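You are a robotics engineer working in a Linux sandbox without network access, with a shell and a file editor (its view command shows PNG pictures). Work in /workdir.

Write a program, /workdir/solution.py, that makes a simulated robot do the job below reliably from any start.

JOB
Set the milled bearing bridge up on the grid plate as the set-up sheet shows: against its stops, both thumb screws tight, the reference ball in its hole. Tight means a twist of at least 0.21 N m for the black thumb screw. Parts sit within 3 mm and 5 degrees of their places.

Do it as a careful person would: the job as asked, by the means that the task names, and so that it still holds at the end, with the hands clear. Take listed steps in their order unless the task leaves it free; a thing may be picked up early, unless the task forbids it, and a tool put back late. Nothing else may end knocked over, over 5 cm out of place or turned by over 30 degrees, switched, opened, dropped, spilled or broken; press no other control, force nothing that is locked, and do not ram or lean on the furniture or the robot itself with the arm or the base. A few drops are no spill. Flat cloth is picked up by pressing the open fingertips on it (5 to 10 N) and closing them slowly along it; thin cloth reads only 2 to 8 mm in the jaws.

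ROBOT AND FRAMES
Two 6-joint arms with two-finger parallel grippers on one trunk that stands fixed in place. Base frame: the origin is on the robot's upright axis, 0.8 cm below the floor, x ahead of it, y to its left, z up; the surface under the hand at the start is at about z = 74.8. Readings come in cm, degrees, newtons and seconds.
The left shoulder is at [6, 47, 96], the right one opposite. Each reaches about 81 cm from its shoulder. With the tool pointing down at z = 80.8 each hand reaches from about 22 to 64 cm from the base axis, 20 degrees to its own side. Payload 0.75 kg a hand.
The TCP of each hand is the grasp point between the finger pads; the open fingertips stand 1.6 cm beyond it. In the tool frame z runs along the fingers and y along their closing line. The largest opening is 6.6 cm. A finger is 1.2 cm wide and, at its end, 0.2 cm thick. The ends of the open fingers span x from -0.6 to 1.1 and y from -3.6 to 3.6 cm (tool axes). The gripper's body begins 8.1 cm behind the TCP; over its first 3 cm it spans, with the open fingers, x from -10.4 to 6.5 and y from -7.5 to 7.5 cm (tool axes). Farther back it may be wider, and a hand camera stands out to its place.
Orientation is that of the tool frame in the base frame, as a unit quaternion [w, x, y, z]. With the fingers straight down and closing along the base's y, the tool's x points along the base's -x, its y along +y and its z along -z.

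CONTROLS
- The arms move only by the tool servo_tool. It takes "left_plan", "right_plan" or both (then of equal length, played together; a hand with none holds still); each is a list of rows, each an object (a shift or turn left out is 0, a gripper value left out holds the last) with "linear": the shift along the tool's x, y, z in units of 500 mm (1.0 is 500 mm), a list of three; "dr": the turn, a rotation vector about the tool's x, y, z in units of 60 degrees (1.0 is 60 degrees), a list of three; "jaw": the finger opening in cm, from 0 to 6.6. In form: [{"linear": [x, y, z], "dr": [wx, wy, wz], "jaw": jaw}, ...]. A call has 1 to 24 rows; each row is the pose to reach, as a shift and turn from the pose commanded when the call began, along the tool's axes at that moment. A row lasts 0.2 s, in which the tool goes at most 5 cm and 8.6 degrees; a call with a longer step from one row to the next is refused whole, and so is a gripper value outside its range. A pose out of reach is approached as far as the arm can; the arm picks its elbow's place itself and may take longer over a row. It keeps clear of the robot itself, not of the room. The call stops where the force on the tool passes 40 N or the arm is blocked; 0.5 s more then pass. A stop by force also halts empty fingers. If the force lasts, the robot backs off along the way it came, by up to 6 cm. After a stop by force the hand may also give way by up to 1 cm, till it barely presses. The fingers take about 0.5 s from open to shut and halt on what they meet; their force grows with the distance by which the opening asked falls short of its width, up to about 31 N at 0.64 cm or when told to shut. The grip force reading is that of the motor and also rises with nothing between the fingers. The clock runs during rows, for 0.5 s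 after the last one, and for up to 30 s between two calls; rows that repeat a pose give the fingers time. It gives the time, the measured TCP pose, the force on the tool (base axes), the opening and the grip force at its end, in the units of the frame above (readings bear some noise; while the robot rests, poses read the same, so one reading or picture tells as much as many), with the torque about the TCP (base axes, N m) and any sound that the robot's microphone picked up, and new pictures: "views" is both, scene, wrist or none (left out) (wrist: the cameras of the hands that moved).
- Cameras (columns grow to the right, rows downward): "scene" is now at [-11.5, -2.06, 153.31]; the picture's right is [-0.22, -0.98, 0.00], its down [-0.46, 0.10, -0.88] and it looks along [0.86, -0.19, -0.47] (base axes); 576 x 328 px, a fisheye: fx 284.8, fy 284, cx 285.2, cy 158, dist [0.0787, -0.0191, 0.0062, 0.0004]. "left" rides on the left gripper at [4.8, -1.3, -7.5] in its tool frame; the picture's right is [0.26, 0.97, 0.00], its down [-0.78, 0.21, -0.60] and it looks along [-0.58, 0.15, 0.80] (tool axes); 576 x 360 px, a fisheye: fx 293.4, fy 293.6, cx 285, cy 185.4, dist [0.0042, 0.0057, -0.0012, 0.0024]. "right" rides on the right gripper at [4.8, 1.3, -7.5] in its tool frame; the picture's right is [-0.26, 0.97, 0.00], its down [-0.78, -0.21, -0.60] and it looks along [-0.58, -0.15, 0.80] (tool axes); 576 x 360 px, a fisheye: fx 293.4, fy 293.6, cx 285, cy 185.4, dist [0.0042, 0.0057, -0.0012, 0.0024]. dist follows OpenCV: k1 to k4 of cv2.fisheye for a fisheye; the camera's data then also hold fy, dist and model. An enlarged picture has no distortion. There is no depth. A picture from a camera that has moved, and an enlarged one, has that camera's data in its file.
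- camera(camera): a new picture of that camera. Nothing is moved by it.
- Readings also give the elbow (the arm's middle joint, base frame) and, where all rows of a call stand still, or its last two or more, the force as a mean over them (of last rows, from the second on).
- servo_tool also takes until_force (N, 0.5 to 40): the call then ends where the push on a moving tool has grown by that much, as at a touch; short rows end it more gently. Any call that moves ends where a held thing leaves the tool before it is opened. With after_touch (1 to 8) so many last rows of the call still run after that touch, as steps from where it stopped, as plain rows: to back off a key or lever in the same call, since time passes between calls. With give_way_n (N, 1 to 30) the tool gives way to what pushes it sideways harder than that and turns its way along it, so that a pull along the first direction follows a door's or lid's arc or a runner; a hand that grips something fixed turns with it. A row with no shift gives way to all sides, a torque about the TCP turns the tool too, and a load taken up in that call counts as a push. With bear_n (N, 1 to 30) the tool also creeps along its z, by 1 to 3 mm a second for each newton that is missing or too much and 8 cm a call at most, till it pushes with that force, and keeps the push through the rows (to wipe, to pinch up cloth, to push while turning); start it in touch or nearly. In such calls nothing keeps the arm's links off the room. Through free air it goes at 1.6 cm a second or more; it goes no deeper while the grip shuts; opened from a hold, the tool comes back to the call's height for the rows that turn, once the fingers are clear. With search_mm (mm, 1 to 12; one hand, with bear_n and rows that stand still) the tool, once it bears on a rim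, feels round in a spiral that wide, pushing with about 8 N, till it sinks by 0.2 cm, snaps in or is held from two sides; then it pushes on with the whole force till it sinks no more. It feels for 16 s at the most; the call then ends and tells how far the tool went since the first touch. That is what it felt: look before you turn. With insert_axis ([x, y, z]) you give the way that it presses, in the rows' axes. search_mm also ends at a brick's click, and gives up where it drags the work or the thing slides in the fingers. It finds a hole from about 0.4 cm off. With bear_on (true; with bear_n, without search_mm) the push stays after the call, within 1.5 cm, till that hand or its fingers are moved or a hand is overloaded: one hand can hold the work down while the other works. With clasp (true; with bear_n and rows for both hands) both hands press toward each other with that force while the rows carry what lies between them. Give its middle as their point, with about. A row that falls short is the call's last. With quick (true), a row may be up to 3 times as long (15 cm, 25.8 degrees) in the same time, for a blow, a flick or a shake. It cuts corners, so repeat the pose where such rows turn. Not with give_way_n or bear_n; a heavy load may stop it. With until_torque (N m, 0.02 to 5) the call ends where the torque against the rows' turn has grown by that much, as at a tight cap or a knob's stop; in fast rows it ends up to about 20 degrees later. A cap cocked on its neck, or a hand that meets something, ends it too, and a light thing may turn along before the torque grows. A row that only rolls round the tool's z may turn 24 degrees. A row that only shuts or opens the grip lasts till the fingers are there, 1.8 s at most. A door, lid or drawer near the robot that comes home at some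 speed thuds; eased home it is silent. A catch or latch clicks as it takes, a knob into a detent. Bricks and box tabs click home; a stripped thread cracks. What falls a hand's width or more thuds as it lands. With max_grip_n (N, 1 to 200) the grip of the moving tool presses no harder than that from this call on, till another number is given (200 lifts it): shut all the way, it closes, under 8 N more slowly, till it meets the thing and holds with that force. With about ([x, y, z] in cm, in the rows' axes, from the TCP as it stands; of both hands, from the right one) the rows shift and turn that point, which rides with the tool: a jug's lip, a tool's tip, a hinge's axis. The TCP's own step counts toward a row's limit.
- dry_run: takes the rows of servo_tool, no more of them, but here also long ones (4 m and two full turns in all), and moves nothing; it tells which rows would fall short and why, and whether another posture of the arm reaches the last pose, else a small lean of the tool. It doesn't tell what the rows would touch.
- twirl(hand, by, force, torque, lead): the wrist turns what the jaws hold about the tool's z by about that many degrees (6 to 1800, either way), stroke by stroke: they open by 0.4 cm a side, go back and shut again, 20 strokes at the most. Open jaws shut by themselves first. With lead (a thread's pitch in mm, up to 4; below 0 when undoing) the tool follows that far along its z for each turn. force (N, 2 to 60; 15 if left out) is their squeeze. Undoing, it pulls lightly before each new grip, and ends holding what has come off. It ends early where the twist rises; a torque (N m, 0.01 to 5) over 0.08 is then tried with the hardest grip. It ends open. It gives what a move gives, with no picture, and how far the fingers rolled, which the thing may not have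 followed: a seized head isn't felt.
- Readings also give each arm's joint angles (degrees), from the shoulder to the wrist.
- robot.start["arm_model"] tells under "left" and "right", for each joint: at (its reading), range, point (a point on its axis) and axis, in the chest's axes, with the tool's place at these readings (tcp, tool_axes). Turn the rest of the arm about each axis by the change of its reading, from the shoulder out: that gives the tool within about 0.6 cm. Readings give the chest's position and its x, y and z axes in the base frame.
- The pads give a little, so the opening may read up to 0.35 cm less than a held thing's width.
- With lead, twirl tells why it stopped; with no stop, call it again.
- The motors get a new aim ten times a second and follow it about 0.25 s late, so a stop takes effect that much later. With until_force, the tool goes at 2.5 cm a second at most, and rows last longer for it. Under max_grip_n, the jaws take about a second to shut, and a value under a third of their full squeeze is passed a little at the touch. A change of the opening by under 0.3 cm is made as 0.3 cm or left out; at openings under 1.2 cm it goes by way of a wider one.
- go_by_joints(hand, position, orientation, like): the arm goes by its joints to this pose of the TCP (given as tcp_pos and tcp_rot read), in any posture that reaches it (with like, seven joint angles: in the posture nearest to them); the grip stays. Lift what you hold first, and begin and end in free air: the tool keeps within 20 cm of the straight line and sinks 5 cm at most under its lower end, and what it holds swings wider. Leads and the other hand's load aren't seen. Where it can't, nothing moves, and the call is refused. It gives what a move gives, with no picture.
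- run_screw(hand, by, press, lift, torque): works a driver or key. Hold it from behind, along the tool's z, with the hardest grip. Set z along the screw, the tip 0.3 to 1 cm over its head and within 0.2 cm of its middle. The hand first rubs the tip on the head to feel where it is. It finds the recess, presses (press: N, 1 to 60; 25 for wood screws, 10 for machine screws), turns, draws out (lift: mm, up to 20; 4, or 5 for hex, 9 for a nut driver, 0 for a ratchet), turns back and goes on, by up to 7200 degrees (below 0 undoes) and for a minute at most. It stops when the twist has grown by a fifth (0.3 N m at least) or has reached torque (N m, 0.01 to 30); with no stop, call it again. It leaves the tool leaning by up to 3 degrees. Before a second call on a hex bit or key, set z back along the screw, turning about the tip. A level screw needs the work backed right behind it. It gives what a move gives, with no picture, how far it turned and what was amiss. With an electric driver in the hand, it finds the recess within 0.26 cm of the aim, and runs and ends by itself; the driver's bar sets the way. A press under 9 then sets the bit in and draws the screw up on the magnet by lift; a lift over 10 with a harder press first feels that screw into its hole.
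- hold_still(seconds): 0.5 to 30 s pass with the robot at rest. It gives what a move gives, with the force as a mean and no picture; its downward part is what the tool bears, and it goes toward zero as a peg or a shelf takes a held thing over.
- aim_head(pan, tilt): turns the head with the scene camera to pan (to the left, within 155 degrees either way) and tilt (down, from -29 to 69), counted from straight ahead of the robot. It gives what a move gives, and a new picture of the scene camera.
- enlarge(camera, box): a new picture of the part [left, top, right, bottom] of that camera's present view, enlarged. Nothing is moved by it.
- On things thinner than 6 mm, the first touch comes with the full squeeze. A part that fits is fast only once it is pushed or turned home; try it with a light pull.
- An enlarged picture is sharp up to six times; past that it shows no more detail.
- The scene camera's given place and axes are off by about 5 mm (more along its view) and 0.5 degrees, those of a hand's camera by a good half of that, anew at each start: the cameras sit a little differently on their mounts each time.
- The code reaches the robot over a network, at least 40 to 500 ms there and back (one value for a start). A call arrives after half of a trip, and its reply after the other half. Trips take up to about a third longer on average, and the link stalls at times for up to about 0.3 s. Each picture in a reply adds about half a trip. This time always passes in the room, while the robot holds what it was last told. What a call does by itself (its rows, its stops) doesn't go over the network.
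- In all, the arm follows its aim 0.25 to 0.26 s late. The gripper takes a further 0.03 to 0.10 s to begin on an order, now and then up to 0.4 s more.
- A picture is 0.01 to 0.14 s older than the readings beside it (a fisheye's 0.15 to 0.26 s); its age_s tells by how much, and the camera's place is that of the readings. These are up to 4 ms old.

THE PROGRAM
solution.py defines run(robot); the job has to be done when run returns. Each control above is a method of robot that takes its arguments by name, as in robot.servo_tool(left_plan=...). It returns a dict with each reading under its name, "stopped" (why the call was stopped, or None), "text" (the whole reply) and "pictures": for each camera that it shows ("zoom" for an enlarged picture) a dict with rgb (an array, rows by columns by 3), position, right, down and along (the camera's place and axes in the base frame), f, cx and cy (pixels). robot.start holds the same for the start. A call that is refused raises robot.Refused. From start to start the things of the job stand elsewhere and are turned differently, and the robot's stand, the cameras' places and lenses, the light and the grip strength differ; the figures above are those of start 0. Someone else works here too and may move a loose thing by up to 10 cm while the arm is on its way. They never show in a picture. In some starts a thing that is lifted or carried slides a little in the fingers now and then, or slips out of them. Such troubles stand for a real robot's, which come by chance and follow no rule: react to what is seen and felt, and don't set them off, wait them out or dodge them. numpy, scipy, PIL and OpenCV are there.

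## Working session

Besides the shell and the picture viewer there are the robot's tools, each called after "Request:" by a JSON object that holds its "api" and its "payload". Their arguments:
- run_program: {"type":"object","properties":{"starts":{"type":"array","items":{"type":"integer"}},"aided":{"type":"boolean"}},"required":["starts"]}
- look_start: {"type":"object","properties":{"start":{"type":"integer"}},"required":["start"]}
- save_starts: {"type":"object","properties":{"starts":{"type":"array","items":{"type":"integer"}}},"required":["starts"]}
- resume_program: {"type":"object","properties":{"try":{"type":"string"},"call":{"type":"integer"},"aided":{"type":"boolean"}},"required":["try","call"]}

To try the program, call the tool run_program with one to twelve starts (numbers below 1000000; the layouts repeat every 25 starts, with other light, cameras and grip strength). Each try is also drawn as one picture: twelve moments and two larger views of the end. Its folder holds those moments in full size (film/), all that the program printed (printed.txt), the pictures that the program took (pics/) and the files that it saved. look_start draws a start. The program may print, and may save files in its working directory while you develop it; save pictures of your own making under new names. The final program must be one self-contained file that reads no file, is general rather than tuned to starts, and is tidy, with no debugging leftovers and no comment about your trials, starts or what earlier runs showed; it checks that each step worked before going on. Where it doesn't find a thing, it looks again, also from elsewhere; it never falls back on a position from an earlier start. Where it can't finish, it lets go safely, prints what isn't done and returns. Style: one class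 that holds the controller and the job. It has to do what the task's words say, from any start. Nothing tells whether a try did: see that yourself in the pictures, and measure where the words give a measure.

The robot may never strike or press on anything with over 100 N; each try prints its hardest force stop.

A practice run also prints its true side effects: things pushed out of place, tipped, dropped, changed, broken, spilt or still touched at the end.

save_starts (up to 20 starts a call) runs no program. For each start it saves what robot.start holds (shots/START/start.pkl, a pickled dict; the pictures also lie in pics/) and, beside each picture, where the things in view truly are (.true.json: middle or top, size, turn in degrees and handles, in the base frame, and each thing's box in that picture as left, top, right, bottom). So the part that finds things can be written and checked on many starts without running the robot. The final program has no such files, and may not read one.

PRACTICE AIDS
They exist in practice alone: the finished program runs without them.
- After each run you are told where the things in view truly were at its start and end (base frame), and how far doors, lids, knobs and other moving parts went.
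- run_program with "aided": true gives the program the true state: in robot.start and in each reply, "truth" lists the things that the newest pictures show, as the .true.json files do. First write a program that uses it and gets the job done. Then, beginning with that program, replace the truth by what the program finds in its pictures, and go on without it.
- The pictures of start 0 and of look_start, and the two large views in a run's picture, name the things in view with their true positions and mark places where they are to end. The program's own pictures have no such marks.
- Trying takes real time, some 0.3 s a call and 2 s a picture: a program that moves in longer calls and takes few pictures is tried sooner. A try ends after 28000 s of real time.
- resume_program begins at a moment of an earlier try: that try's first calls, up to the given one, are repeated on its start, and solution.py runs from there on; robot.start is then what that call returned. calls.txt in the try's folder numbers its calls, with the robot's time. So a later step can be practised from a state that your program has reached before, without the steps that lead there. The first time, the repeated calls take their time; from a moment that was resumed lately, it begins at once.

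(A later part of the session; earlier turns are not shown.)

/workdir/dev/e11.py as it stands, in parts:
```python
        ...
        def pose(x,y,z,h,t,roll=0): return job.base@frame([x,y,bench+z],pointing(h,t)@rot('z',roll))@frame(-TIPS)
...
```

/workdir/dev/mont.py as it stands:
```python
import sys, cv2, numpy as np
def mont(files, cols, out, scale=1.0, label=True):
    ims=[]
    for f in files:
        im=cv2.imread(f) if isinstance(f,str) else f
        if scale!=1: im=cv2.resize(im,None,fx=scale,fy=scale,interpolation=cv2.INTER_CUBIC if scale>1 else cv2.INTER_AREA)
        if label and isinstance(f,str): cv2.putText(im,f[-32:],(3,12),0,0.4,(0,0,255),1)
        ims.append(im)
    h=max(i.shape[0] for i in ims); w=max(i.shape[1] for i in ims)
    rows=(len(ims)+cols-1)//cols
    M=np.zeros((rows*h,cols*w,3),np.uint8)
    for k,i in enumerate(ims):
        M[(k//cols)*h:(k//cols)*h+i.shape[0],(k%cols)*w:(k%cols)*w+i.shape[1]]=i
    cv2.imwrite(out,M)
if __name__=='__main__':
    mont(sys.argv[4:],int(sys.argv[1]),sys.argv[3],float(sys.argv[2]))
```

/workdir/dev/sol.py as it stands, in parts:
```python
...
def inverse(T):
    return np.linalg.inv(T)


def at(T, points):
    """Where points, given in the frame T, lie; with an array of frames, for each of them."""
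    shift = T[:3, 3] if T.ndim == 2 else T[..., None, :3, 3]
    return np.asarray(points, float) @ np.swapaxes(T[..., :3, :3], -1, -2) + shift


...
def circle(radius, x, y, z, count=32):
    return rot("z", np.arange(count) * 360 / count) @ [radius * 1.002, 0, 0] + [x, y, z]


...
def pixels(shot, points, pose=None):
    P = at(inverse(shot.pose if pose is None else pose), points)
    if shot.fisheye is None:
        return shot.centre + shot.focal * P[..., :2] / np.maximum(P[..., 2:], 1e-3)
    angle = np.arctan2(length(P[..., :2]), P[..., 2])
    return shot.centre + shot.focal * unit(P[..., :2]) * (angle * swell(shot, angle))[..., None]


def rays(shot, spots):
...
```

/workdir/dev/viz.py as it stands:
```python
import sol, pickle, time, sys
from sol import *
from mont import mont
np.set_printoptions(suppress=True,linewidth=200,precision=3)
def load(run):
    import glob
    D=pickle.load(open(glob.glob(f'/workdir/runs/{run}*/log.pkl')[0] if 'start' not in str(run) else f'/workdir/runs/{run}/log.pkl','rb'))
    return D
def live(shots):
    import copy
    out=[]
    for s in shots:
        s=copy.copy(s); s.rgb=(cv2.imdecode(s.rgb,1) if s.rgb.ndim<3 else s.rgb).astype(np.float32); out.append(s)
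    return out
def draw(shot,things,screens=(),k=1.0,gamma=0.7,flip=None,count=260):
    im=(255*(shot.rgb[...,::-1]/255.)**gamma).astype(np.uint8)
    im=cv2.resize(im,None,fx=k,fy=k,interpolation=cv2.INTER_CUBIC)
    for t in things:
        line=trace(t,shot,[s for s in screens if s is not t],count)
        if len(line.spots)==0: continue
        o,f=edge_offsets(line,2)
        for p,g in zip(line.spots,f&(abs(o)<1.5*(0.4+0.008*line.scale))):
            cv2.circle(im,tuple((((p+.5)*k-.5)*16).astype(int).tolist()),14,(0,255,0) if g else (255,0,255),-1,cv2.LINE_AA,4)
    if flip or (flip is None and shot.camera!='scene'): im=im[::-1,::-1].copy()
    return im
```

Request:
{"api": "run_program", "payload": {"starts": [5,20,29], "aided": true}}

```text
start 5: the program ran to its end; ended at 76 s after 32 calls; force stops 0; side effects: none; picture: runs/027_start5/film.png
truly, at the start (base frame, cm): blue support middle [57.2, -13.1, 76.6], turned -125.0 degrees; red stop pin middle [54.8, -16.6, 77.5], turned -125.0 degrees; blue support middle [52.4, -20.0, 76.6], turned -125.0 degrees; red stop pin middle [61.1, -15.9, 77.5], turned -125.0 degrees; blue support middle [58.7, -19.3, 76.6], turned -125.0 degrees; red stop pin middle [56.3, -22.8, 77.5], turned -125.0 degrees; reference ball middle [53.9, -26.2, 78.5], turned -125.0 degrees; yellow clamp middle [27.0, -62.1, 77.7], turned -125.0 degrees; black thumb screw middle [20.4, -71.4, 78.5], turned -125.0 degrees; black thumb screw middle [24.8, -74.5, 78.5], turned -125.0 degrees; leaflet middle [42.6, -81.5, 87.6], turned -128.0 degrees
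truly, at the end (base frame, cm): reference ball middle [53.9, -26.2, 78.5], turned -125.0 degrees; milled bearing bridge middle [12.1, -53.7, 75.9], turned -132.0 degrees; yellow clamp middle [27.0, -62.1, 77.7], turned -125.0 degrees; yellow clamp middle [31.4, -65.3, 77.7], turned -125.0 degrees; black thumb screw middle [20.4, -71.4, 78.5], turned -125.0 degrees; black thumb screw middle [24.8, -74.5, 78.5], turned -125.0 degrees
bench 74.5 5
[([12.1, -53.7, 75.9], -132.0)][([12.1, -53.7, 75.9], -132.0)]

start 20: the program ran to its end; ended at 60 s after 41 calls; force stops 0; side effects: none; picture: runs/027_start20/film.png
truly, at the start (base frame, cm): red stop pin middle [51.8, -31.2, 77.7], turned -137.0 degrees; reference ball middle [48.7, -34.1, 78.7], turned -137.0 degrees; yellow clamp middle [15.2, -63.9, 77.8], turned -137.0 degrees; yellow clamp middle [18.9, -67.8, 77.8], turned -137.0 degrees; black thumb screw middle [6.9, -71.6, 78.6], turned -137.0 degrees; black thumb screw middle [10.6, -75.6, 78.6], turned -137.0 degrees; leaflet middle [31.3, -85.2, 87.7], turned -124.0 degrees
truly, at the end (base frame, cm): blue support middle [54.7, -22.0, 76.7], turned -137.0 degrees; red stop pin middle [51.6, -24.8, 77.7], turned -137.0 degrees; red stop pin middle [51.8, -31.2, 77.7], turned -137.0 degrees; reference ball middle [48.7, -34.1, 78.7], turned -137.0 degrees; yellow clamp middle [15.2, -63.9, 77.8], turned -137.0 degrees; yellow clamp middle [18.9, -67.8, 77.8], turned -137.0 degrees; black thumb screw middle [6.9, -71.6, 78.6], turned -137.0 degrees; black thumb screw middle [10.6, -75.6, 78.6], turned -137.0 degrees; leaflet middle [31.3, -85.2, 87.7], turned -124.0 degrees
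Traceback (most recent call last):
  File "solution.py", line 1599, in run
    job.find_plate(); arm=job.arms[1]; job.learn_arm(arm); checkpoint(job,'a')
    ~~~~~~~~~~~~~~^^
  File "solution.py", line 926, in find_plate
    raise RuntimeError("the grid plate was not found")
RuntimeError: the grid plate was not found

start 29: the program ran to its end; ended at 79 s after 32 calls; force stops 0; side effects: none; picture: runs/027_start29/film.png
truly, at the start (base frame, cm): blue support middle [58.3, -14.4, 76.6], turned -128.0 degrees; red stop pin middle [55.7, -17.7, 77.6], turned -128.0 degrees; reference ball middle [54.4, -27.3, 78.6], turned -128.0 degrees; yellow clamp middle [26.2, -62.2, 77.7], turned -128.0 degrees; black thumb screw middle [19.3, -71.2, 78.5], turned -128.0 degrees; black thumb screw middle [23.6, -74.5, 78.5], turned -128.0 degrees; leaflet middle [44.1, -81.2, 87.6], turned -121.0 degrees
truly, at the end (base frame, cm): reference ball middle [54.4, -27.3, 78.6], turned -128.0 degrees; milled bearing bridge middle [11.4, -46.2, 76.0], turned -113.0 degrees; yellow clamp middle [26.2, -62.2, 77.7], turned -128.0 degrees; yellow clamp middle [30.5, -65.5, 77.7], turned -128.0 degrees; black thumb screw middle [19.3, -71.2, 78.5], turned -128.0 degrees; black thumb screw middle [23.6, -74.5, 78.5], turned -128.0 degrees
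bench 74.2 5
[([11.4, -46.2, 76.0], -113.0)][([11.4, -46.2, 76.0], -113.0)]
```

```bash
cd /workdir && cut -c1-700 runs/027_start29/trace.txt | grep -v "^left\|^right\|^chest\|^head\|^time"; python3 - <<'E'
import sys; sys.path.insert(0,'/workdir/dev')
from viz import *
import glob
ims=[]
for n in (5,29):
    D=load(f'027_start{n}'); B=D['state']['base']
    for k in D['keep']:
        s=live(k['shots'])[0]; im=cv2.resize((255*(s.rgb[...,::-1]/255)**.7).astype(np.uint8),None,fx=1.5,fy=1.5)
        for z,c in ((79.3,(0,0,255)),):
            for p in pixels(s,at(B,[[18,y,z] for y in range(-63,-10,2)])): cv2.circle(im,tuple((p*1.5).astype(int).tolist()),2,c,-1)
        ims.append(im[::-1,::-1].copy())
mont(ims,2,'/tmp/m.png')
E
```

```text
CHECKPOINT a call 17 t 36.0
[  42.07   38.04  109.43    7.96   80.99 -178.29]
[  28.22   32.78  120.53    8.85   73.17 -178.33]
  #25 jaws 0 [-0.07  0.03 -0.02] gap 0.0 F [ 4. -2.  3.]
{'go_by_joints': [2, 7.0], 'aim_head': [2, 6.4], 'enlarge': [2, 3.0], 'servo_tool': [17, 89.6], 'camera': [7, 7.0], 'dry_run': [2, 0.6]} cpu 6
```

View /tmp/m.png

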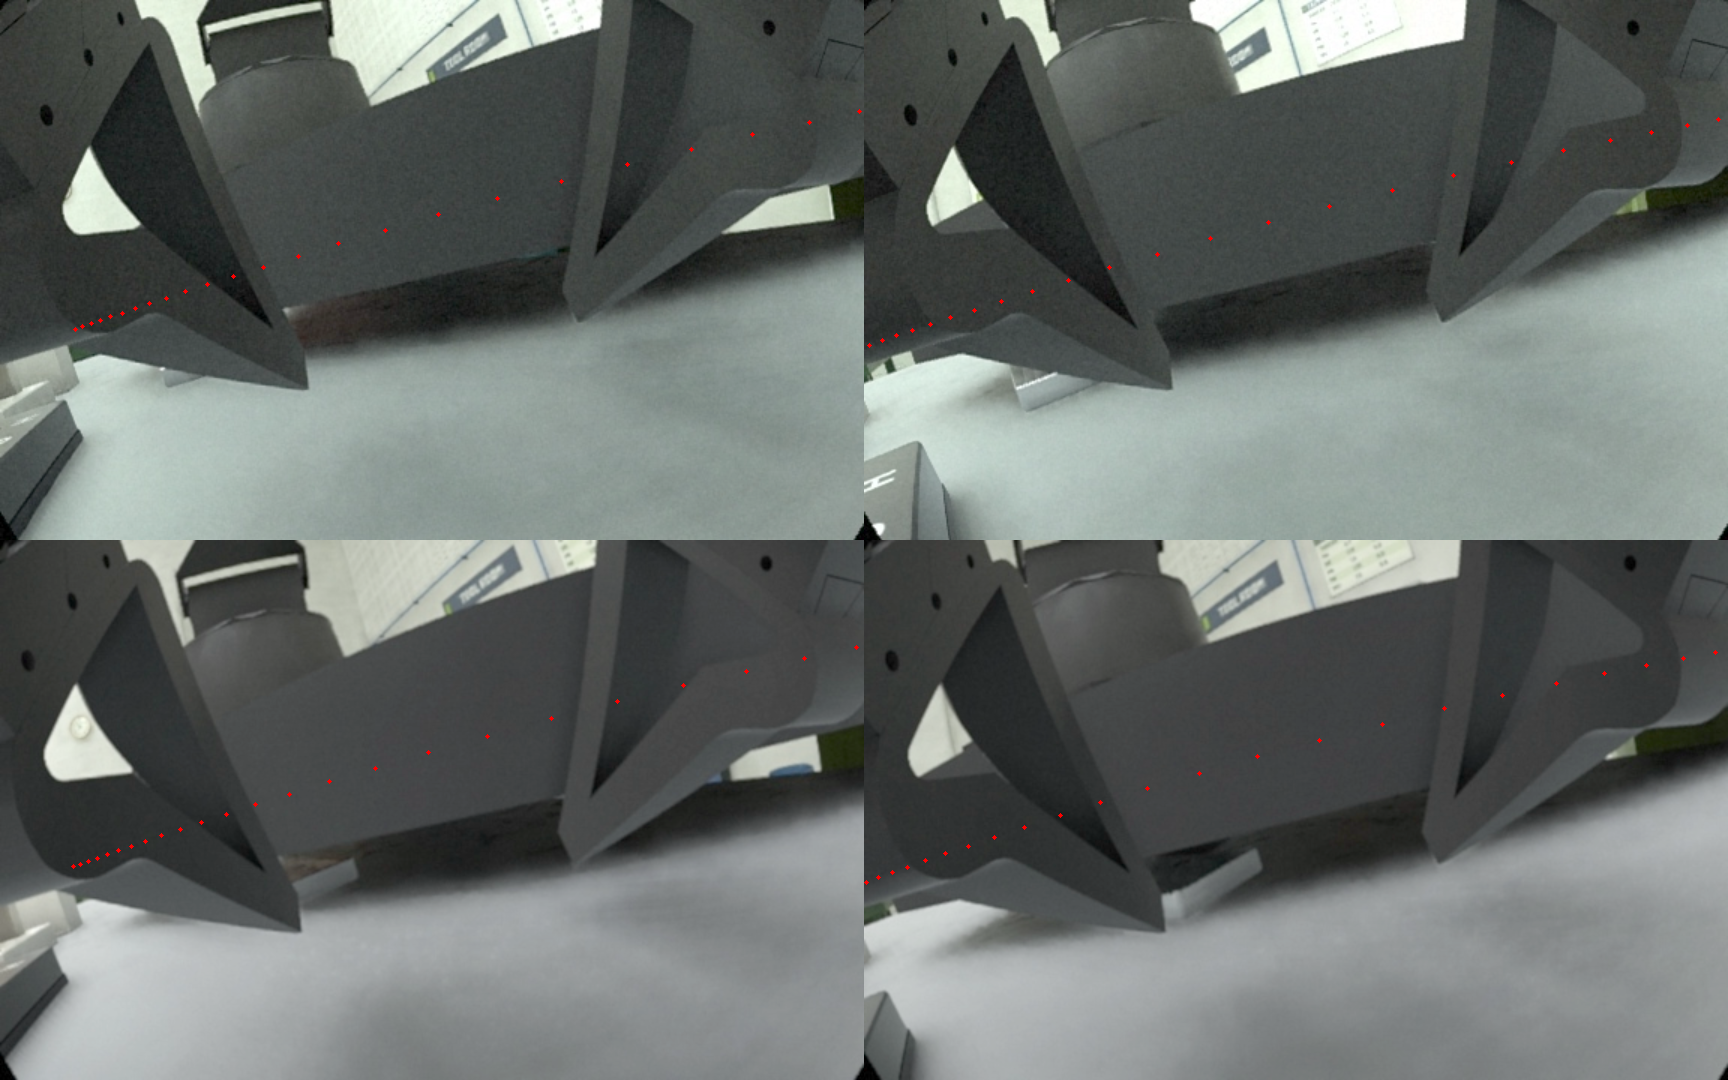

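```bash
cd /workdir && python3 - <<'E'
import sys; sys.path.insert(0,'/workdir/dev')
from viz import *
D=load('027_start29')
for e in D['log']:
    if e['name']=='dry_run': print(e['r']['text'][:900])
B=D['state']['base']
def plane(s,pts):
    r=rays(s,pts)@B[:3,:3]; e=at(inverse(B),s.pose[:3,3]); return e,r
for k,(ox,oy),pts in zip(D['keep'],((0,540),(864,540)),([(290,854),(555,796),(345,657),(585,574)],[(1150,853),(1420,790),(1208,647),(1455,578)])):
    s=live(k['shots'])[0]; p=(np.array([863,539])-(np.array(pts)-[ox,oy]))/1.5
    e,r=plane(s,p)
    for x in (17,18): print(x,e,(e+r*(x-e[0])/r[:,:1])[:,2])
s=D['state']['scene']; im=cv2.resize(s.rgb[...,::-1].astype(np.uint8),None,fx=2.5,fy=2.5)
for p in pixels(s,at(B,[[17,y,84] for y in range(-63,30,4)])): cv2.circle(im,tuple((p*2.5).astype(int).tolist()),2,(0,0,255),-1)
cv2.imwrite('/tmp/m.png',im)
E
```

```text
right hand would fall short: row 9, 10, 11, 12, 13, 14, 15, 16, 17, 18, 19, 20 (row 9: the arm would meet the robot's body; short by 0.5 cm and 0.0 degrees; no clear posture reaches the last pose from here)
right hand would fall short: row 10, 11, 12, 13, 14, 15, 16, 17, 18, 19, 20 (row 10: the arm would meet the robot's body; short by 0.6 cm and 0.0 degrees; no clear posture reaches the last pose from here)
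17 [ 30.855 -25.588  78.872] [76.84  76.912 83.594 83.453]
18 [ 30.855 -25.588  78.872] [76.987 77.054 83.253 83.122]
17 [ 31.519 -34.067  79.238] [76.946 76.848 83.421 83.565]
18 [ 31.519 -34.067  79.238] [77.104 77.013 83.133 83.267]
```

View /tmp/m.png

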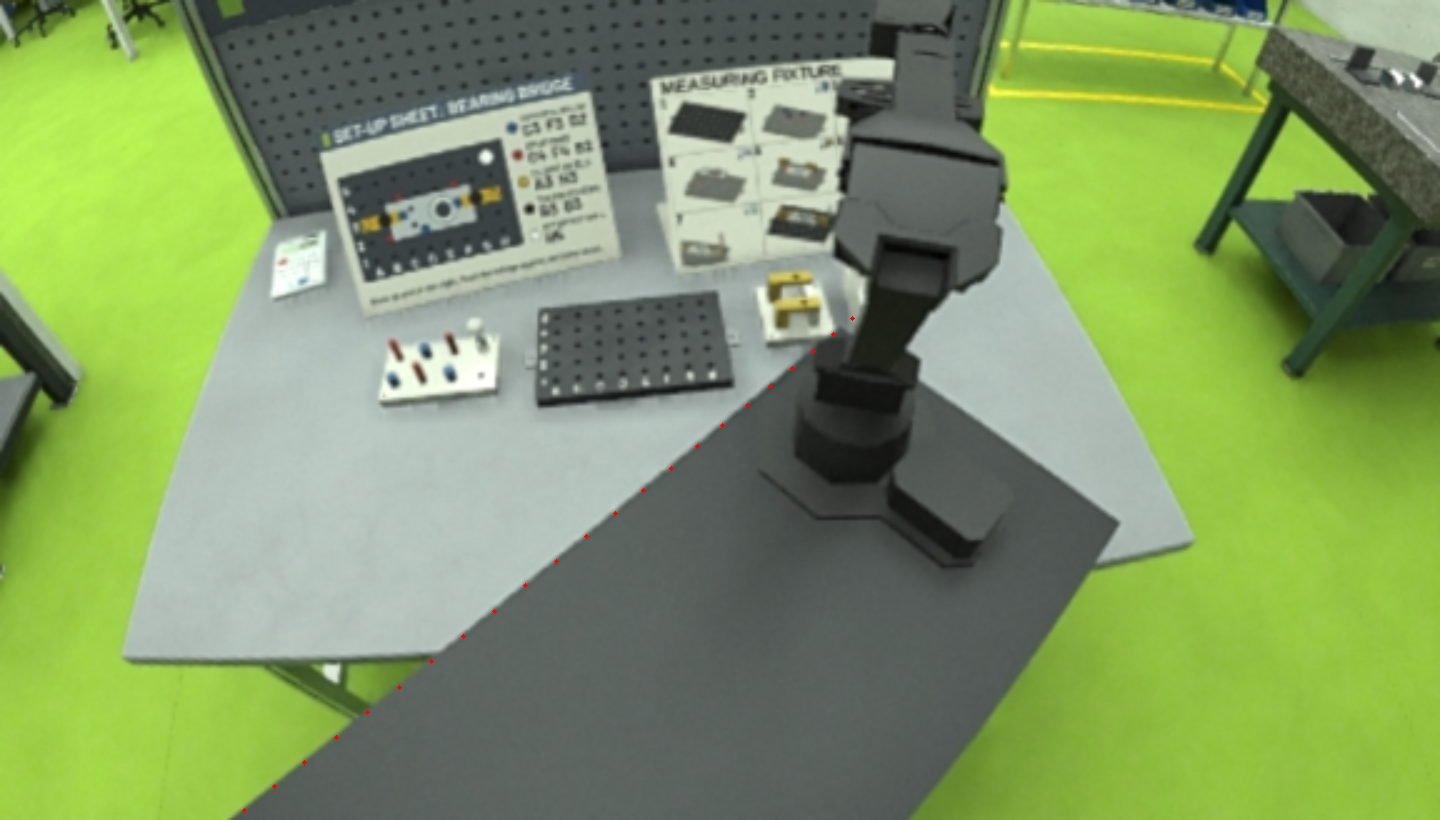

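```bash
cd /workdir && awk '/CHECKPOINT 7 /,/CHECKPOINT 10 /' runs/026_start18/trace.txt | tail -22 | cut -c1-170; grep -h -E "gaps|review" runs/026_start{12,13,18,19,21,22,7}/trace.txt | cut -c1-120 | sed 's/pose.*merit/merit/' | tr -s ' ' | paste - - - - ; grep -B7 -A3 "#91 TROUBLE" runs/026_start19/trace.txt | cut -c1-170;  grep -B8 "TROUBLE.*stopped in row 7" runs/026_start12/trace.txt | cut -c1-170; grep -A7 "^#81 TAKE" runs/026_start21/trace.txt | cut -c1-170; grep -B9 "#285 TROUBLE" runs/026_start16/trace.txt | cut -c1-170
```

```text
  #361 sink [ 0.02  0.04 -0.13] gap 2.66 F [-5.  7. -2.]
  #363 sink [-0.02 -0.02  0.05] gap 2.66 F [-6.  8. -0.]
  #364 jaws 4.2 [0.   0.09 0.07] gap 4.17 F [-5.  8. -2.]
   fit[57] spot screw pose [-7.48 -0.04  4.61] d [ 0.01 -0.04 -0.09] [0.1 0.1 0.4] merit 0.77
CHECKPOINT 9 call 366 t 824.1
#366 TAKE screw right tilt 30 width 2.8 cost 0.8 [35.   5.7  3.4  0.   0.  -0.3]
   fit[58] spot screw pose [34.97  5.72  3.35] d [-0.03 -0.03 -0.05] [-1.3  0.5  0.1] merit 0.70
  #370 settle [-0.05  0.04 -0.15] turn [ 0.  -0.  -0.2] q [ 9. 50. 60. -2. 41.  6.] gap 4.17 F [  1. -10.   0.]
  #371 sink [ 0.01 -0.05 -0.01] gap 4.17 F [  0. -10.  -1.]
  #372 jaws 0 [-0.04  0.01  0.  ] gap 2.69 F [  0. -11.   1.]
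#373 PUT screw [7.5 0.  4.2 0.  0.  0. ]
   grid (5, 0.13) shift [0. 0. 0.]
   fit[59] hand screw pose [ 9.89 -4.04 10.74] d [-0.07 -0.05  0.09] [ 0.9  0.4 -0.1] merit 0.79
   fit[60] hand clamp pose [10.48 -0.    0.1 ] d [0.02 0.   0.04] [-0.1  0.3  0. ] merit 0.76
  #379 settle [ 0.21 -0.03  0.05] [-0.02  0.1  -0.07] turn [0.1 0.1 0.2] q [33. 50. 52.  2. 49. -2.] gap 2.69 F [  6. -12.  -4.]
  #380 dip 0.89 [ 0.1  -0.15 -1.1 ] tip [ 7.62 -0.26  3.67] gap 2.69 F [-1.  2. -2.]
  #381 sink [ 0.01 -0.06  0.08] gap 2.69 F [  6. -12.  -3.]
  #383 sink [0.17 0.17 0.1 ] gap 2.66 F [ 1. -2. -1.]
  #384 jaws 4.2 [-0.   -0.02 -0.01] gap 4.17 F [ 3. -6. -3.]
   fit[61] spot screw pose [7.55 0.24 4.73] d [0.08 0.22 0.03] [-0.9 -1.5 -0.3] merit 0.63
   fit[62] spot screw pose [7.5  0.36 4.68] d [ 0.    0.41 -0.02] [ 2.4  0.  -1.4] merit 0.69
CHECKPOINT 10 call 386 t 868.0
 gaps held [-0.09 0.02 -0.04]	 gaps hand [-0.08 0.02 0.04]	 fit[41] review bridge merit 0.80	 gaps seen [-0.11 0.24 0.18] False
 gaps held [-0.08 -0.12 -0.11]	 gaps hand [-0.14 -0.07 0.11]	 fit[45] review bridge merit 0.82	 gaps seen [-0.15 -0.04 0.13] True
 gaps held [-0.1 -0.09 -0.12]	 gaps hand [-0.07 -0.17 -0.1 ]	 fit[42] review bridge merit 0.83	 gaps seen [-0.1 -0.07 -0. ] True
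 gaps held [-0.06 0.01 -0.03]	 gaps hand [-0.02 0.05 0.17]	 fit[41] review bridge merit 0.78	 gaps seen [-0.09 0.03 0.09] True
 gaps held [0.02 0.04 0.03]	 gaps hand [-0.02 0.12 0.2 ]	 fit[38] review bridge merit 0.80	 gaps seen [-0.02 0.12 0.17] False
 gaps held [-0. 0.01 0.04]	 gaps hand [-0.01 -0.04 -0.06]	 fit[42] review bridge merit 0.82	 gaps seen [-0.01 -0.08 -0.05] True
 gaps held [-0.06 -0.1 0. ]	 gaps hand [-0.09 -0.07 0.1 ]	 fit[61] review bridge merit 0.79	 gaps seen [-0.07 -0.02 0.13] True
 gaps held [-0.09 -0.04 -0.05]	 gaps hand [-0.11 0.03 0.06]	 fit[30] review bridge merit 0.79	 gaps seen [ 0.01 -0.01 0.08] True
 gaps held [-0.06 -0.08 0.01]	 gaps hand [-0.08 0.02 0.23]	 fit[52] review bridge merit 0.80	 gaps seen [-0.09 0.02 0.15] False
 gaps held [ 0.02 -0.06 -0.06]	 gaps hand [ 0.05 0.2 -0.04]	 fit[56] review bridge merit 0.79	 gaps seen [ 0.03 0.34 -0. ] False
 gaps held [ 0.03 -0.07 -0.04]	 gaps hand [ 0.01 -0.05 0.12]	 fit[60] review bridge merit 0.79	 gaps seen [ 0.05 -0.02 0.04] True
  #79 dip 1.13 [-0.33 -0.15 -1.13] tip [-7.57 -6.   -0.43] gap 1.44 F [ 7.  5. -2.]
  #80 jaws 3.0 [-0.08  0.08  0.02] gap 3.06 F [ 5.  5. -2.]
   fit[5] spot support pose [-7.53 -5.93  0.  ] d [-0.03  0.06  0.  ] [ 0.2 -0.2  0.3] merit 0.98
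#82 TAKE support right tilt 30 width 1.6 cost 0.8 [-7.5 -5.9  0.   0.2 -0.2  0.3]
   fit[6] spot support pose [-7.45 -6.03 -0.05] d [ 0.08 -0.09 -0.06] [-0.1  0.4 -0.2] merit 0.99
  #90 settle [0.06 0.1  0.06] turn [-0.   0.1 -0.1] q [48. 55. 58. -4. 38.  9.] gap 3.0 F [-2.  3. -1.]
  #91 sink [-0.18  0.29  0.56] gap 3.0 F [-7.  6. -2.]
#91 TROUBLE RuntimeError: the right hand did not get down
  #92 jaws 3.0 [ 0.09 -0.09 -0.13] gap 3.0 F [-6.  7. -1.]
#94 TAKE support right tilt 38 width 1.6 cost 1.1 [ -7.5  -6.   -0.1   0.3  -0.1 130. ]
   fit[7] spot support pose [-7.43 -6.02 -0.05] d [0.02 0.01 0.01] [-0.  0.  1.] merit 0.98
  #188 jaws 2.6 [-0.08  0.11  0.05] gap 2.56 F [-2. -1.  0.]
   fit[23] spot pin pose [-4.46 -5.97 -0.03] d [ 0.04  0.03 -0.03] [ 0.1 -0.2 -0.5] merit 0.98
#190 TAKE pin right tilt 45 width 1.2 cost 1.5 [-4.5 -6.  -0.   0.1 -0.2 -0.5]
   fit[24] spot pin pose [-4.53 -6.   -0.08] d [-0.08 -0.02 -0.06] [-0.4 -0.1  0.3] merit 0.97
  #198 settle [-0.06 -0.04 -0.15] turn [ 0.   0.1 -0.1] q [ 45.  55.  58.  23.  27. -36.] gap 2.55 F [ 2. -4. -1.]
  #199 sink [-0.12  0.12  0.33] gap 2.55 F [ 1. -3.  0.]
  #200 jaws 0 [ 0.08  0.03 -0.04] gap 0.92 F [ 5. -9.  0.]
   !!#201 servo_tool stopped in row 7 (right hand): the force on the tool passed its limit  []
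#201 TROUBLE RuntimeError: the right arm was stopped: stopped in row 7 (right hand): the force on the tool passed its limit at 40 N (the readings are from after the stop)
#81 TAKE support right tilt 38 width 1.6 cost 1.1 [-4.6 -6.   0.   0.2  0.4  2.7]
   fit[8] spot support pose [-4.6  -6.08  0.  ] d [ 0.01 -0.07 -0.03] [-0.1 -0.2  0.9] merit 0.98
  #84 settle [0.06 0.12 0.1 ] turn [ 0.1  0.3 -0.2] q [ 54.  49.  70. -39.  38.  66.] gap 2.99 F [ 4. -3. -2.]
  #85 sink [-0.09  0.14  0.2 ] gap 2.99 F [-9.  8. -1.]
   !!#86 servo_tool stopped in row 1 (right hand): the force on the tool passed its limit  []
#86 TROUBLE RuntimeError: the right arm was stopped: stopped in row 1 (right hand): the force on the tool passed its limit at 40 N (the readings are from after the stop);
  #87 jaws 3.0 [0.01 0.04 0.03] gap 2.99 F [-1.  2. -0.]
#89 TAKE support right tilt 30 width 1.6 cost 1.5 [-4.6 -6.1  0.   0.2  0.1 93.7]
   fit[39] spot bridge pose [ 0.01 -0.53  1.97] d [ 0.05 -0.05 -0.03] [ 0.8 -0.1 -1.2] merit 0.76
   gaps hand [ 0.   -0.05  0.13]
   fit[40] review bridge pose [ 0.01 -0.5   1.96] d [ 0.01  0.03 -0.  ] [-0.4  0.   0.7] merit 0.82
   gaps seen [ 0.04 -0.03  0.05] True
CHECKPOINT 6 call 282 t 619.2
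#282 TAKE clamp right tilt 30 width 2.0 cost 0.8 [  21.9    5.4   -0.3   -0.    -0.  -115.5]
   fit[41] spot clamp pose [21.82  5.19 -0.28] d [-0.13 -0.17  0.04] [-0.4 -0.5 -0.5] merit 0.28
   fit[42] spot clamp pose [22.09  5.74 -0.5 ] d [ 0.19  0.48 -0.04] [-3.6  1.1 -0.8] merit 0.22
   fit[43] spot clamp pose [21.42  4.27 -0.48] d [-0.48 -0.88 -0.21] [ 0.3 -0.1 -2.5] merit 0.19
#285 TROUBLE RuntimeError: the clamp is not where it was expected
```

```bash
cd /workdir; ls; ls dev; wc -l dev/src/*; cat dev/build.sh; cat dev/e6.py
```

```text
__pycache__
dev
pics
runs
shots
solution.py
start0
an1.py
an10.py
an11.py
an12.py
an13.py
an14.py
an2.py
an3.py
an4.py
an5.py
an6.py
an7.py
an8.py
an9.py
brm.py
build.sh
core.py
dr.py
e1.py
e10.py
e11.py
e2.py
e3.py
e4.py
e5.py
e6.py
e7.py
e8.py
e9.py
ed.py
elib.py
ent.py
fin.py
geo0.py
harness.py
held.py
lay.py
lib0.py
mont.py
pg.py
plan.py
show.py
sol.py
src
src_old
src_v1
src_v2
src_v3
st.py
tr.py
viz.py
   14 dev/src/00_head.py
  170 dev/src/10_geom.py
  141 dev/src/20_shapes.py
  134 dev/src/30_vision.py
  153 dev/src/40_fit.py
   95 dev/src/45_grips.py
  168 dev/src/50_control.py
  236 dev/src/60_see.py
  385 dev/src/70_job.py
 1496 total
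#!/bin/bash
# usage: build.sh [experiment file]
cd /workdir
cat dev/src/*.py > dev/sol.py
cp dev/sol.py solution.py
if [ -n "$1" ]; then cat dev/harness.py "$1" >> solution.py; fi
python3 -m py_compile solution.py
def run(robot):
    job=Dev(Logged(robot)); JOB.append(job); steps(job,-1)
```

```bash
cd /workdir; cat dev/src/00_head* dev/src/10_geom* dev/src/20_shapes*
```

```text
"""Sets the bearing bridge up on the grid plate, as the set-up sheet shows.

Lengths are in cm and angles in degrees. Poses are 4 x 4 matrices in the plate's frame: origin in the
middle of the hole grid on the plate's top, x from column A to H, y from row 1 to 5, z up.
"""
from itertools import product
from types import SimpleNamespace as Record

import cv2
import numpy as np
from scipy.optimize import least_squares
from scipy.spatial import ConvexHull
from scipy.spatial.transform import Rotation


# ---------------------------------------------------------------- poses

def rot(axis, angle):
    """Rotation matrix about x, y or z; an array of angles gives an array of matrices."""
    angle = np.radians(angle)
    k = "xyz".index(axis)
    i, j = (k + 1) % 3, (k + 2) % 3
    R = np.zeros(np.shape(angle) + (3, 3))
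    R[..., k, k] = 1
    R[..., i, i] = R[..., j, j] = np.cos(angle)
    R[..., j, i] = np.sin(angle)
    R[..., i, j] = -R[..., j, i]
    return R


def frame(place=(0, 0, 0), R=np.eye(3)):
    T = np.zeros(np.broadcast_shapes(np.shape(place)[:-1], R.shape[:-2]) + (4, 4))
    T[..., :3, :3], T[..., :3, 3], T[..., 3, 3] = R, place, 1
    return T


def inverse(T):
    return np.linalg.inv(T)


def at(T, points):
    """Where points, given in the frame T, lie; with an array of frames, for each of them."""
    shift = T[:3, 3] if T.ndim == 2 else T[..., None, :3, 3]
    return np.asarray(points, float) @ np.swapaxes(T[..., :3, :3], -1, -2) + shift


def turn_vector(R):
    return Rotation.from_matrix(R).as_rotvec(degrees=True)


def nudge(numbers):
    """The pose that shifts by the first three numbers and turns by the last three; six() undoes it."""
    return frame(numbers[:3], Rotation.from_rotvec(np.array(numbers[3:], float), degrees=True).as_matrix())


def six(T):
    return np.concatenate([T[..., :3, 3], turn_vector(T[..., :3, :3])], -1)


def length(v):
    return np.linalg.norm(v, axis=-1)


def unit(v):
    return v / (length(v)[..., None] + 1e-12)


def wrap(angle):
    return (angle + 180) % 360 - 180


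def bearing(v):
    return np.degrees(np.arctan2(v[..., 1], v[..., 0]))


def lean(T):
    return np.degrees(np.arccos(np.clip(T[2, 2], -1, 1)))


def raised(T, height):
    return frame([0, 0, height]) @ T


def pointing(heading, tilt):
    """Tool orientation: fingers tilted from straight down toward the heading, closing line level."""
    return rot("z", heading) @ rot("y", -np.asarray(tilt)) @ np.diag([-1.0, 1, -1])


def eased(count):
    """A column of fractions up to 1 that sets off and arrives gently."""
    return (1 - np.cos(np.linspace(0, np.pi, count + 1)[1:, None])) / 2


def between(A, B, step, turn):
    """Poses on the straight way from A (left out) to B."""
    shift, swing = B[:3, 3] - A[:3, 3], turn_vector(B[:3, :3] @ A[:3, :3].T)
    part = eased(int(max(length(shift) / step, length(swing) / turn)) + 2)
    return frame(A[:3, 3] + part * shift, Rotation.from_rotvec(part * swing, degrees=True).as_matrix() @ A[:3, :3])


# ---------------------------------------------------------------- the arms

UPPER_ARM = np.array([5.955, 0, 30.0])
FOREARM, HAND = 30.0, 19.974
FLANGE = np.array([[0, 0, 1.0], [0, 1, 0], [-1, 0, 0]])
LOWEST_AIM = np.array([-173, -100, 17, -173, -103, -173])
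HIGHEST_AIM = np.array([173, 69.3, 176, 173, 124, 173])
FOLDED, SWUNG_BACK = np.array([[60.0, -30, 118, 0, 90, 0], [125, -8, 100, 0, 88, 0]])
STRAIN = -2.7                       # the least comfort that is put up with where there is no other way
OPEN = 6.6
SHOULDER = np.array([0, 1.0, 0, 0, 0, 0])
UP = np.array([0, 0, 1.0])
GIVE = np.array([0.6, 0.3, 0.3, 2.0, 1.0, 2.0])          # degrees that a joint yields per N m


def forward(q):
    """Tool pose, counted from the shoulder, at the joint angles q."""
    R = rot("z", q[..., 0]) @ rot("y", q[..., 1])
    place = R @ UPPER_ARM
    R = R @ rot("y", q[..., 2] - 90)
    place = place + R[..., 0] * FOREARM
    R = R @ rot("x", q[..., 3]) @ rot("y", q[..., 4]) @ rot("x", q[..., 5])
    return frame(place + R[..., 0] * HAND, R @ FLANGE)


def backward(T):
    """Joint angles (elbow up, wrist bent down) for a tool pose, or for as far toward it as the arm reaches."""
    wrist = T[..., :3, 3] - T[..., :3, 2] * HAND
    upper, span = length(UPPER_ARM), np.clip(length(wrist), 10, 60.47)
    crank = np.degrees(np.arctan2(UPPER_ARM[0], UPPER_ARM[2]))
    rise = np.arcsin(unit(wrist)[..., 2]) + np.arccos((upper**2 + span**2 - FOREARM**2) / (2 * upper * span))
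    bend = np.arccos((upper**2 + FOREARM**2 - span**2) / (2 * upper * FOREARM))
    waist, shoulder, elbow = bearing(wrist), 90 - crank - np.degrees(rise), 180 + crank - np.degrees(bend)
    M = rot("y", 90 - shoulder - elbow) @ rot("z", -waist) @ T[..., :3, :3] @ FLANGE.T
    wrist = [np.arctan2(M[..., 1, 0], -M[..., 2, 0]), np.arccos(np.clip(M[..., 0, 0], -1, 1)),
             np.arctan2(M[..., 0, 1], M[..., 0, 2])]
    return np.stack([waist, shoulder, elbow, *np.degrees(wrist)], -1)


def weight_torques(q):
    """Torque (N m) with which the arm's own weight turns each joint."""
    upper, slope = rot("y", q[..., 1]), rot("y", q[..., 1] + q[..., 2] - 90)
    roll = slope @ rot("x", q[..., 3])
    hand = np.cross(roll @ rot("y", q[..., 4]) @ rot("x", q[..., 5]) @ [10.4, 0, 1.7], [0, 0, -0.0944])
    elbow = 4.19 * slope[..., 0, 0] + hand[..., 1]
    shoulder = (upper @ [1.153, 0, 6.752])[..., 0] + elbow
    none = np.zeros_like(elbow)
    return np.stack([none, shoulder, elbow, (hand * roll[..., 0]).sum(-1), (hand * roll[..., 1]).sum(-1), none], -1)


def trailing(torques, way):
    """How far each joint comes to rest from its aim, under these torques, after moving that way."""
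    sag = np.array([0, 0.135, 0.11, 0.7, 0.25, 0]) * torques
    friction = np.array([0.12, 0.2, 0.17, 0.13, 0.18, 0.12]) + 0.075 * np.abs(torques)
    return sag - way * friction


def aims_along(start, path):
    """Aims that lead the joints along the path, each ahead of its joint by the sag and the friction."""
    path = np.vstack([start, path])
    steps = np.diff(path, axis=0)
    ways = np.clip(steps / (0.08 * np.abs(steps).max(1, keepdims=True) + 1e-6), -1, 1)
    return path - trailing(weight_torques(path), np.vstack([ways[0], ways]))


def yielding(q, force):
    """How far past the angles q to aim so that the tool pushes with this force (N, along the base's axes)."""
    moves = forward(q[..., None, :] + 0.01 * np.eye(6))[..., :3, 3] - forward(q)[..., None, :3, 3]
    return GIVE * np.degrees(moves @ force)


def comfort(q):
    """Degrees left to the nearest joint limit, the stretched elbow or the straight wrist; below 0 if there are none."""
    return np.minimum(q - [-150, -60, 24, -140, 16, -160], [150, 66, 150, 140, 115, 160] - q).min(-1)


def sweep(start, end):
    """Joint angles that lead evenly from start (left out) to end."""
    poses = forward(np.linspace(start, end, 11))
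    steps = inverse(poses[:-1]) @ poses[1:]
    count = max(length(steps[:, :3, 3]).sum() / 2.2, length(turn_vector(steps[:, :3, :3])).sum() / 4.5,
                np.abs(end - start).max() / 8)
    return start + (end - start) * eased(int(count) + 3)


# ---------------------------------------------------------------- shapes

COLOURS = [None, "blue", "red", "yellow", "black"]


def solid(points, colour=None):
    """Convex solid: its planes, and its edges with the normals of the two faces that meet there."""
    points = np.asarray(points, float)
    hull = ConvexHull(points)
    ends, faces = [], []
    for face, neighbours in enumerate(hull.neighbors):
        for k, other in enumerate(neighbours):
            normals = hull.equations[[face, other], :3]
            if face < other and normals[0] @ normals[1] < 0.9999:
                ends.append(points[np.delete(hull.simplices[face], k)])
                faces.append(normals)
    middle = (points.min(0) + points.max(0)) / 2
    return Record(planes=np.unique(hull.equations.round(5), axis=0), ends=np.array(ends), faces=np.array(faces),
                  corners=points[hull.vertices], middle=middle, radius=length(points - middle).max(),
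                  colour=COLOURS.index(colour))


def box(xs, ys, zs, colour=None, bevel=0.0):
    corners = np.array(list(product(xs, ys, zs)), float)
    inward = np.sign(corners.mean(0) - corners) * bevel
    return solid(np.concatenate([corners + inward * way for way in 1 - np.eye(3)]), colour)


def circle(radius, x, y, z, count=32):
    return rot("z", np.arange(count) * 360 / count) @ [radius * 1.002, 0, 0] + [x, y, z]


def turned(profile, colour=None, x=0, y=0):
    """Solid of revolution about an upright axis, from pairs of radius and height."""
    return solid(np.concatenate([circle(radius, x, y, z) for radius, z in profile]), colour)


def shape(*solids, rings=()):
    """A thing's solids, and the rims (radius, x, y, z) of the holes in its top."""
    corners = np.concatenate([piece.corners for piece in solids])
    skin = np.concatenate([np.linspace(*piece.ends.swapaxes(0, 1), 12).reshape(-1, 3) for piece in solids])
    return Record(solids=solids, rings=rings, corners=corners, middle=(corners.min(0) + corners.max(0)) / 2,
                  skin=skin[np.unique(skin.round(), axis=0, return_index=True)[1]])


def finger(side, gap):
    outline = [(-0.22, 1.6, 0, 0.15), (0.78, 1.6, 0, 0.15), (-2.3, -3.6, 0.52, 2.5), (1.75, -3.6, 0.52, 2.5),
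               (-2.95, -5.2, 0.68, 2.75), (2.04, -5.2, 0.68, 2.75)]
    blade = [(x, side * (gap / 2 + y), z) for x, z, *faces in outline for y in faces]
    root = box((-2.95, 2.75), (side * (gap / 2 + 0.6), side * (gap / 2 + 2.8)), (-7.0, -4.0))
    return solid(blade), root


SPIGOT = turned([(0.26, -1.1), (0.39, -0.95), (0.39, 0)])
SHAPES = {
    "support": shape(turned([(0.75, 0), (0.8, 0.05), (0.8, 1.85), (0.72, 2.0)], "blue"), SPIGOT),
    "pin": shape(turned([(0.55, 0), (0.6, 0.05), (0.6, 3.75), (0.45, 4.0)], "red"), SPIGOT),
    "ball": shape(turned([(1.25 * np.sin(a), 4.7 - 1.25 * np.cos(a)) for a in np.linspace(0.1, 3.04, 16)]),
                  turned([(0.81, 0), (0.81, 1.71)]), turned([(0.81, 1.71), (0.35, 2.62)]),
                  turned([(0.35, 2.3), (0.35, 3.6)]), SPIGOT),
    "clamp": shape(box((-0.9, 5.4), (-1, 1), (3.2, 4.2), "yellow", 0.1),
                   box((-0.9, 0.9), (-1, 1), (0, 3.25), "yellow", 0.05),
                   SPIGOT, rings=[(0.45, 3, 0, 4.08), (0.58, 3, 0, 4.2)]),
    "screw": shape(turned([(1.39, 0.83), (1.39, 2.15)], "black"), turned([(0.78, 0), (0.78, 0.9)], "black"),
                   turned([(0.3, -4.7), (0.39, -4.58), (0.39, 0.1)])),
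    "bridge": shape(box((-6.83, 6.83), (-2.87, 2.87), (0, 1.2)), turned([(2.15, 1.2), (2.15, 3.15), (2.07, 3.23)], x=2.07),
                    box((-1.83, 0.3), (-0.37, 0.37), (1.2, 2.22)),
                    rings=[(1.31, 2.07, 0, 3.23), (0.49, -3.02, 1.31, 1.2), (0.49, -3.02, -1.31, 1.2)]),
}
ROUND = ("support", "pin", "ball", "screw")
PLATE = shape(box((-13.3, 13.3), (-8.8, 8.3), (-3, 0)))
BENCH = -2.05
GROUND = shape(box((-150, 150), (-100, 100), (-20, 0)))
HOLES = {f"{letter}{row + 1}": np.array([3 * (column - 3.5), 3 * (row - 2), 0])
         for column, letter in enumerate("ABCDEFGH") for row in range(5)}
GRID = np.array(list(HOLES.values()))
BORE, CHAMFER = 0.41, 0.1


def body(form, pose=np.eye(4)):
    return Record(shape=form, pose=pose)


def fingers(gap, pose):
    return body(shape(*finger(1, gap), *finger(-1, gap)), pose)


def distance_to(bodies, points, far=3.8):
    """Distance of each point from the nearest body (below 0 inside), cut off at far."""
    flat = points.reshape(-1, 3)
    nearest = np.full(len(flat), far)
    for thing in bodies:
        local = at(inverse(thing.pose), flat)
        for piece in thing.shape.solids:
            near = np.flatnonzero(length(local - piece.middle) < piece.radius + far)
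            outside = (local[near] @ piece.planes[:, :3].T + piece.planes[:, 3]).max(1)
            nearest[near] = np.minimum(nearest[near], outside)
    return nearest.reshape(points.shape[:-1])


def hidden_by(bodies, eye, points, margin):
    """Which points the bodies, grown by the margin, hide from the eye."""
    hidden = np.zeros(len(points), bool)
    for thing in bodies:
        back = inverse(thing.pose)
        start, ends = at(back, eye), at(back, points)
        for piece in thing.shape.solids:
            offset = piece.middle - start
            if (unit(ends - start) @ offset).max() ** 2 < offset @ offset - (piece.radius + 0.2) ** 2:
                continue
            height = piece.planes[:, :3] @ start + piece.planes[:, 3] - margin
            slope = (ends - start) @ piece.planes[:, :3].T
            cut = -height / np.where(np.abs(slope) < 1e-9, 1e-9, slope)
            enter, leave = np.where(slope < 0, cut, 0).max(1), np.where(slope >= 0, cut, 1).min(1)
            hidden |= enter < np.minimum(leave, 1 - 3 * max(margin, 0) / length(ends - start))
    return hidden


def outline(thing, eye, count):
    """Points on the thing's edges that face the eye, in its own frame.

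    With each come the edge's direction, the way out of the silhouette (zero on inner edges) and its colour.
    """
    eye = at(inverse(thing.pose), eye)
    edges = []
    for piece in thing.shape.solids:
        facing = np.einsum("efk,ek->ef", piece.faces, eye - piece.ends[:, 0]) > 0
        rim = facing[:, 0] != facing[:, 1]
        keep = rim | facing.all(1) & ((piece.faces[:, 0] * piece.faces[:, 1]).sum(1) < 0.85)
        edges.append((piece.ends[keep], (piece.faces.sum(1) * rim[:, None])[keep], np.full(keep.sum(), piece.colour)))
    for radius, x, y, z in thing.shape.rings:
        if eye[2] > z + 1:
            ring = circle(radius, x, y, z)
            edges.append((np.stack([ring, np.roll(ring, 1, 0)], 1), np.zeros_like(ring), np.zeros(len(ring), int)))
    ends, out, colours = (np.concatenate(part) for part in zip(*edges))
    spans = ends[:, 1] - ends[:, 0]
    total = np.cumsum(length(spans))
    marks = (np.arange(count) + 0.5) * total[-1] / count
    k = np.searchsorted(total, marks)
    return ends[k, 1] - unit(spans[k]) * (total[k] - marks)[:, None], unit(spans[k]), out[k], colours[k]
```

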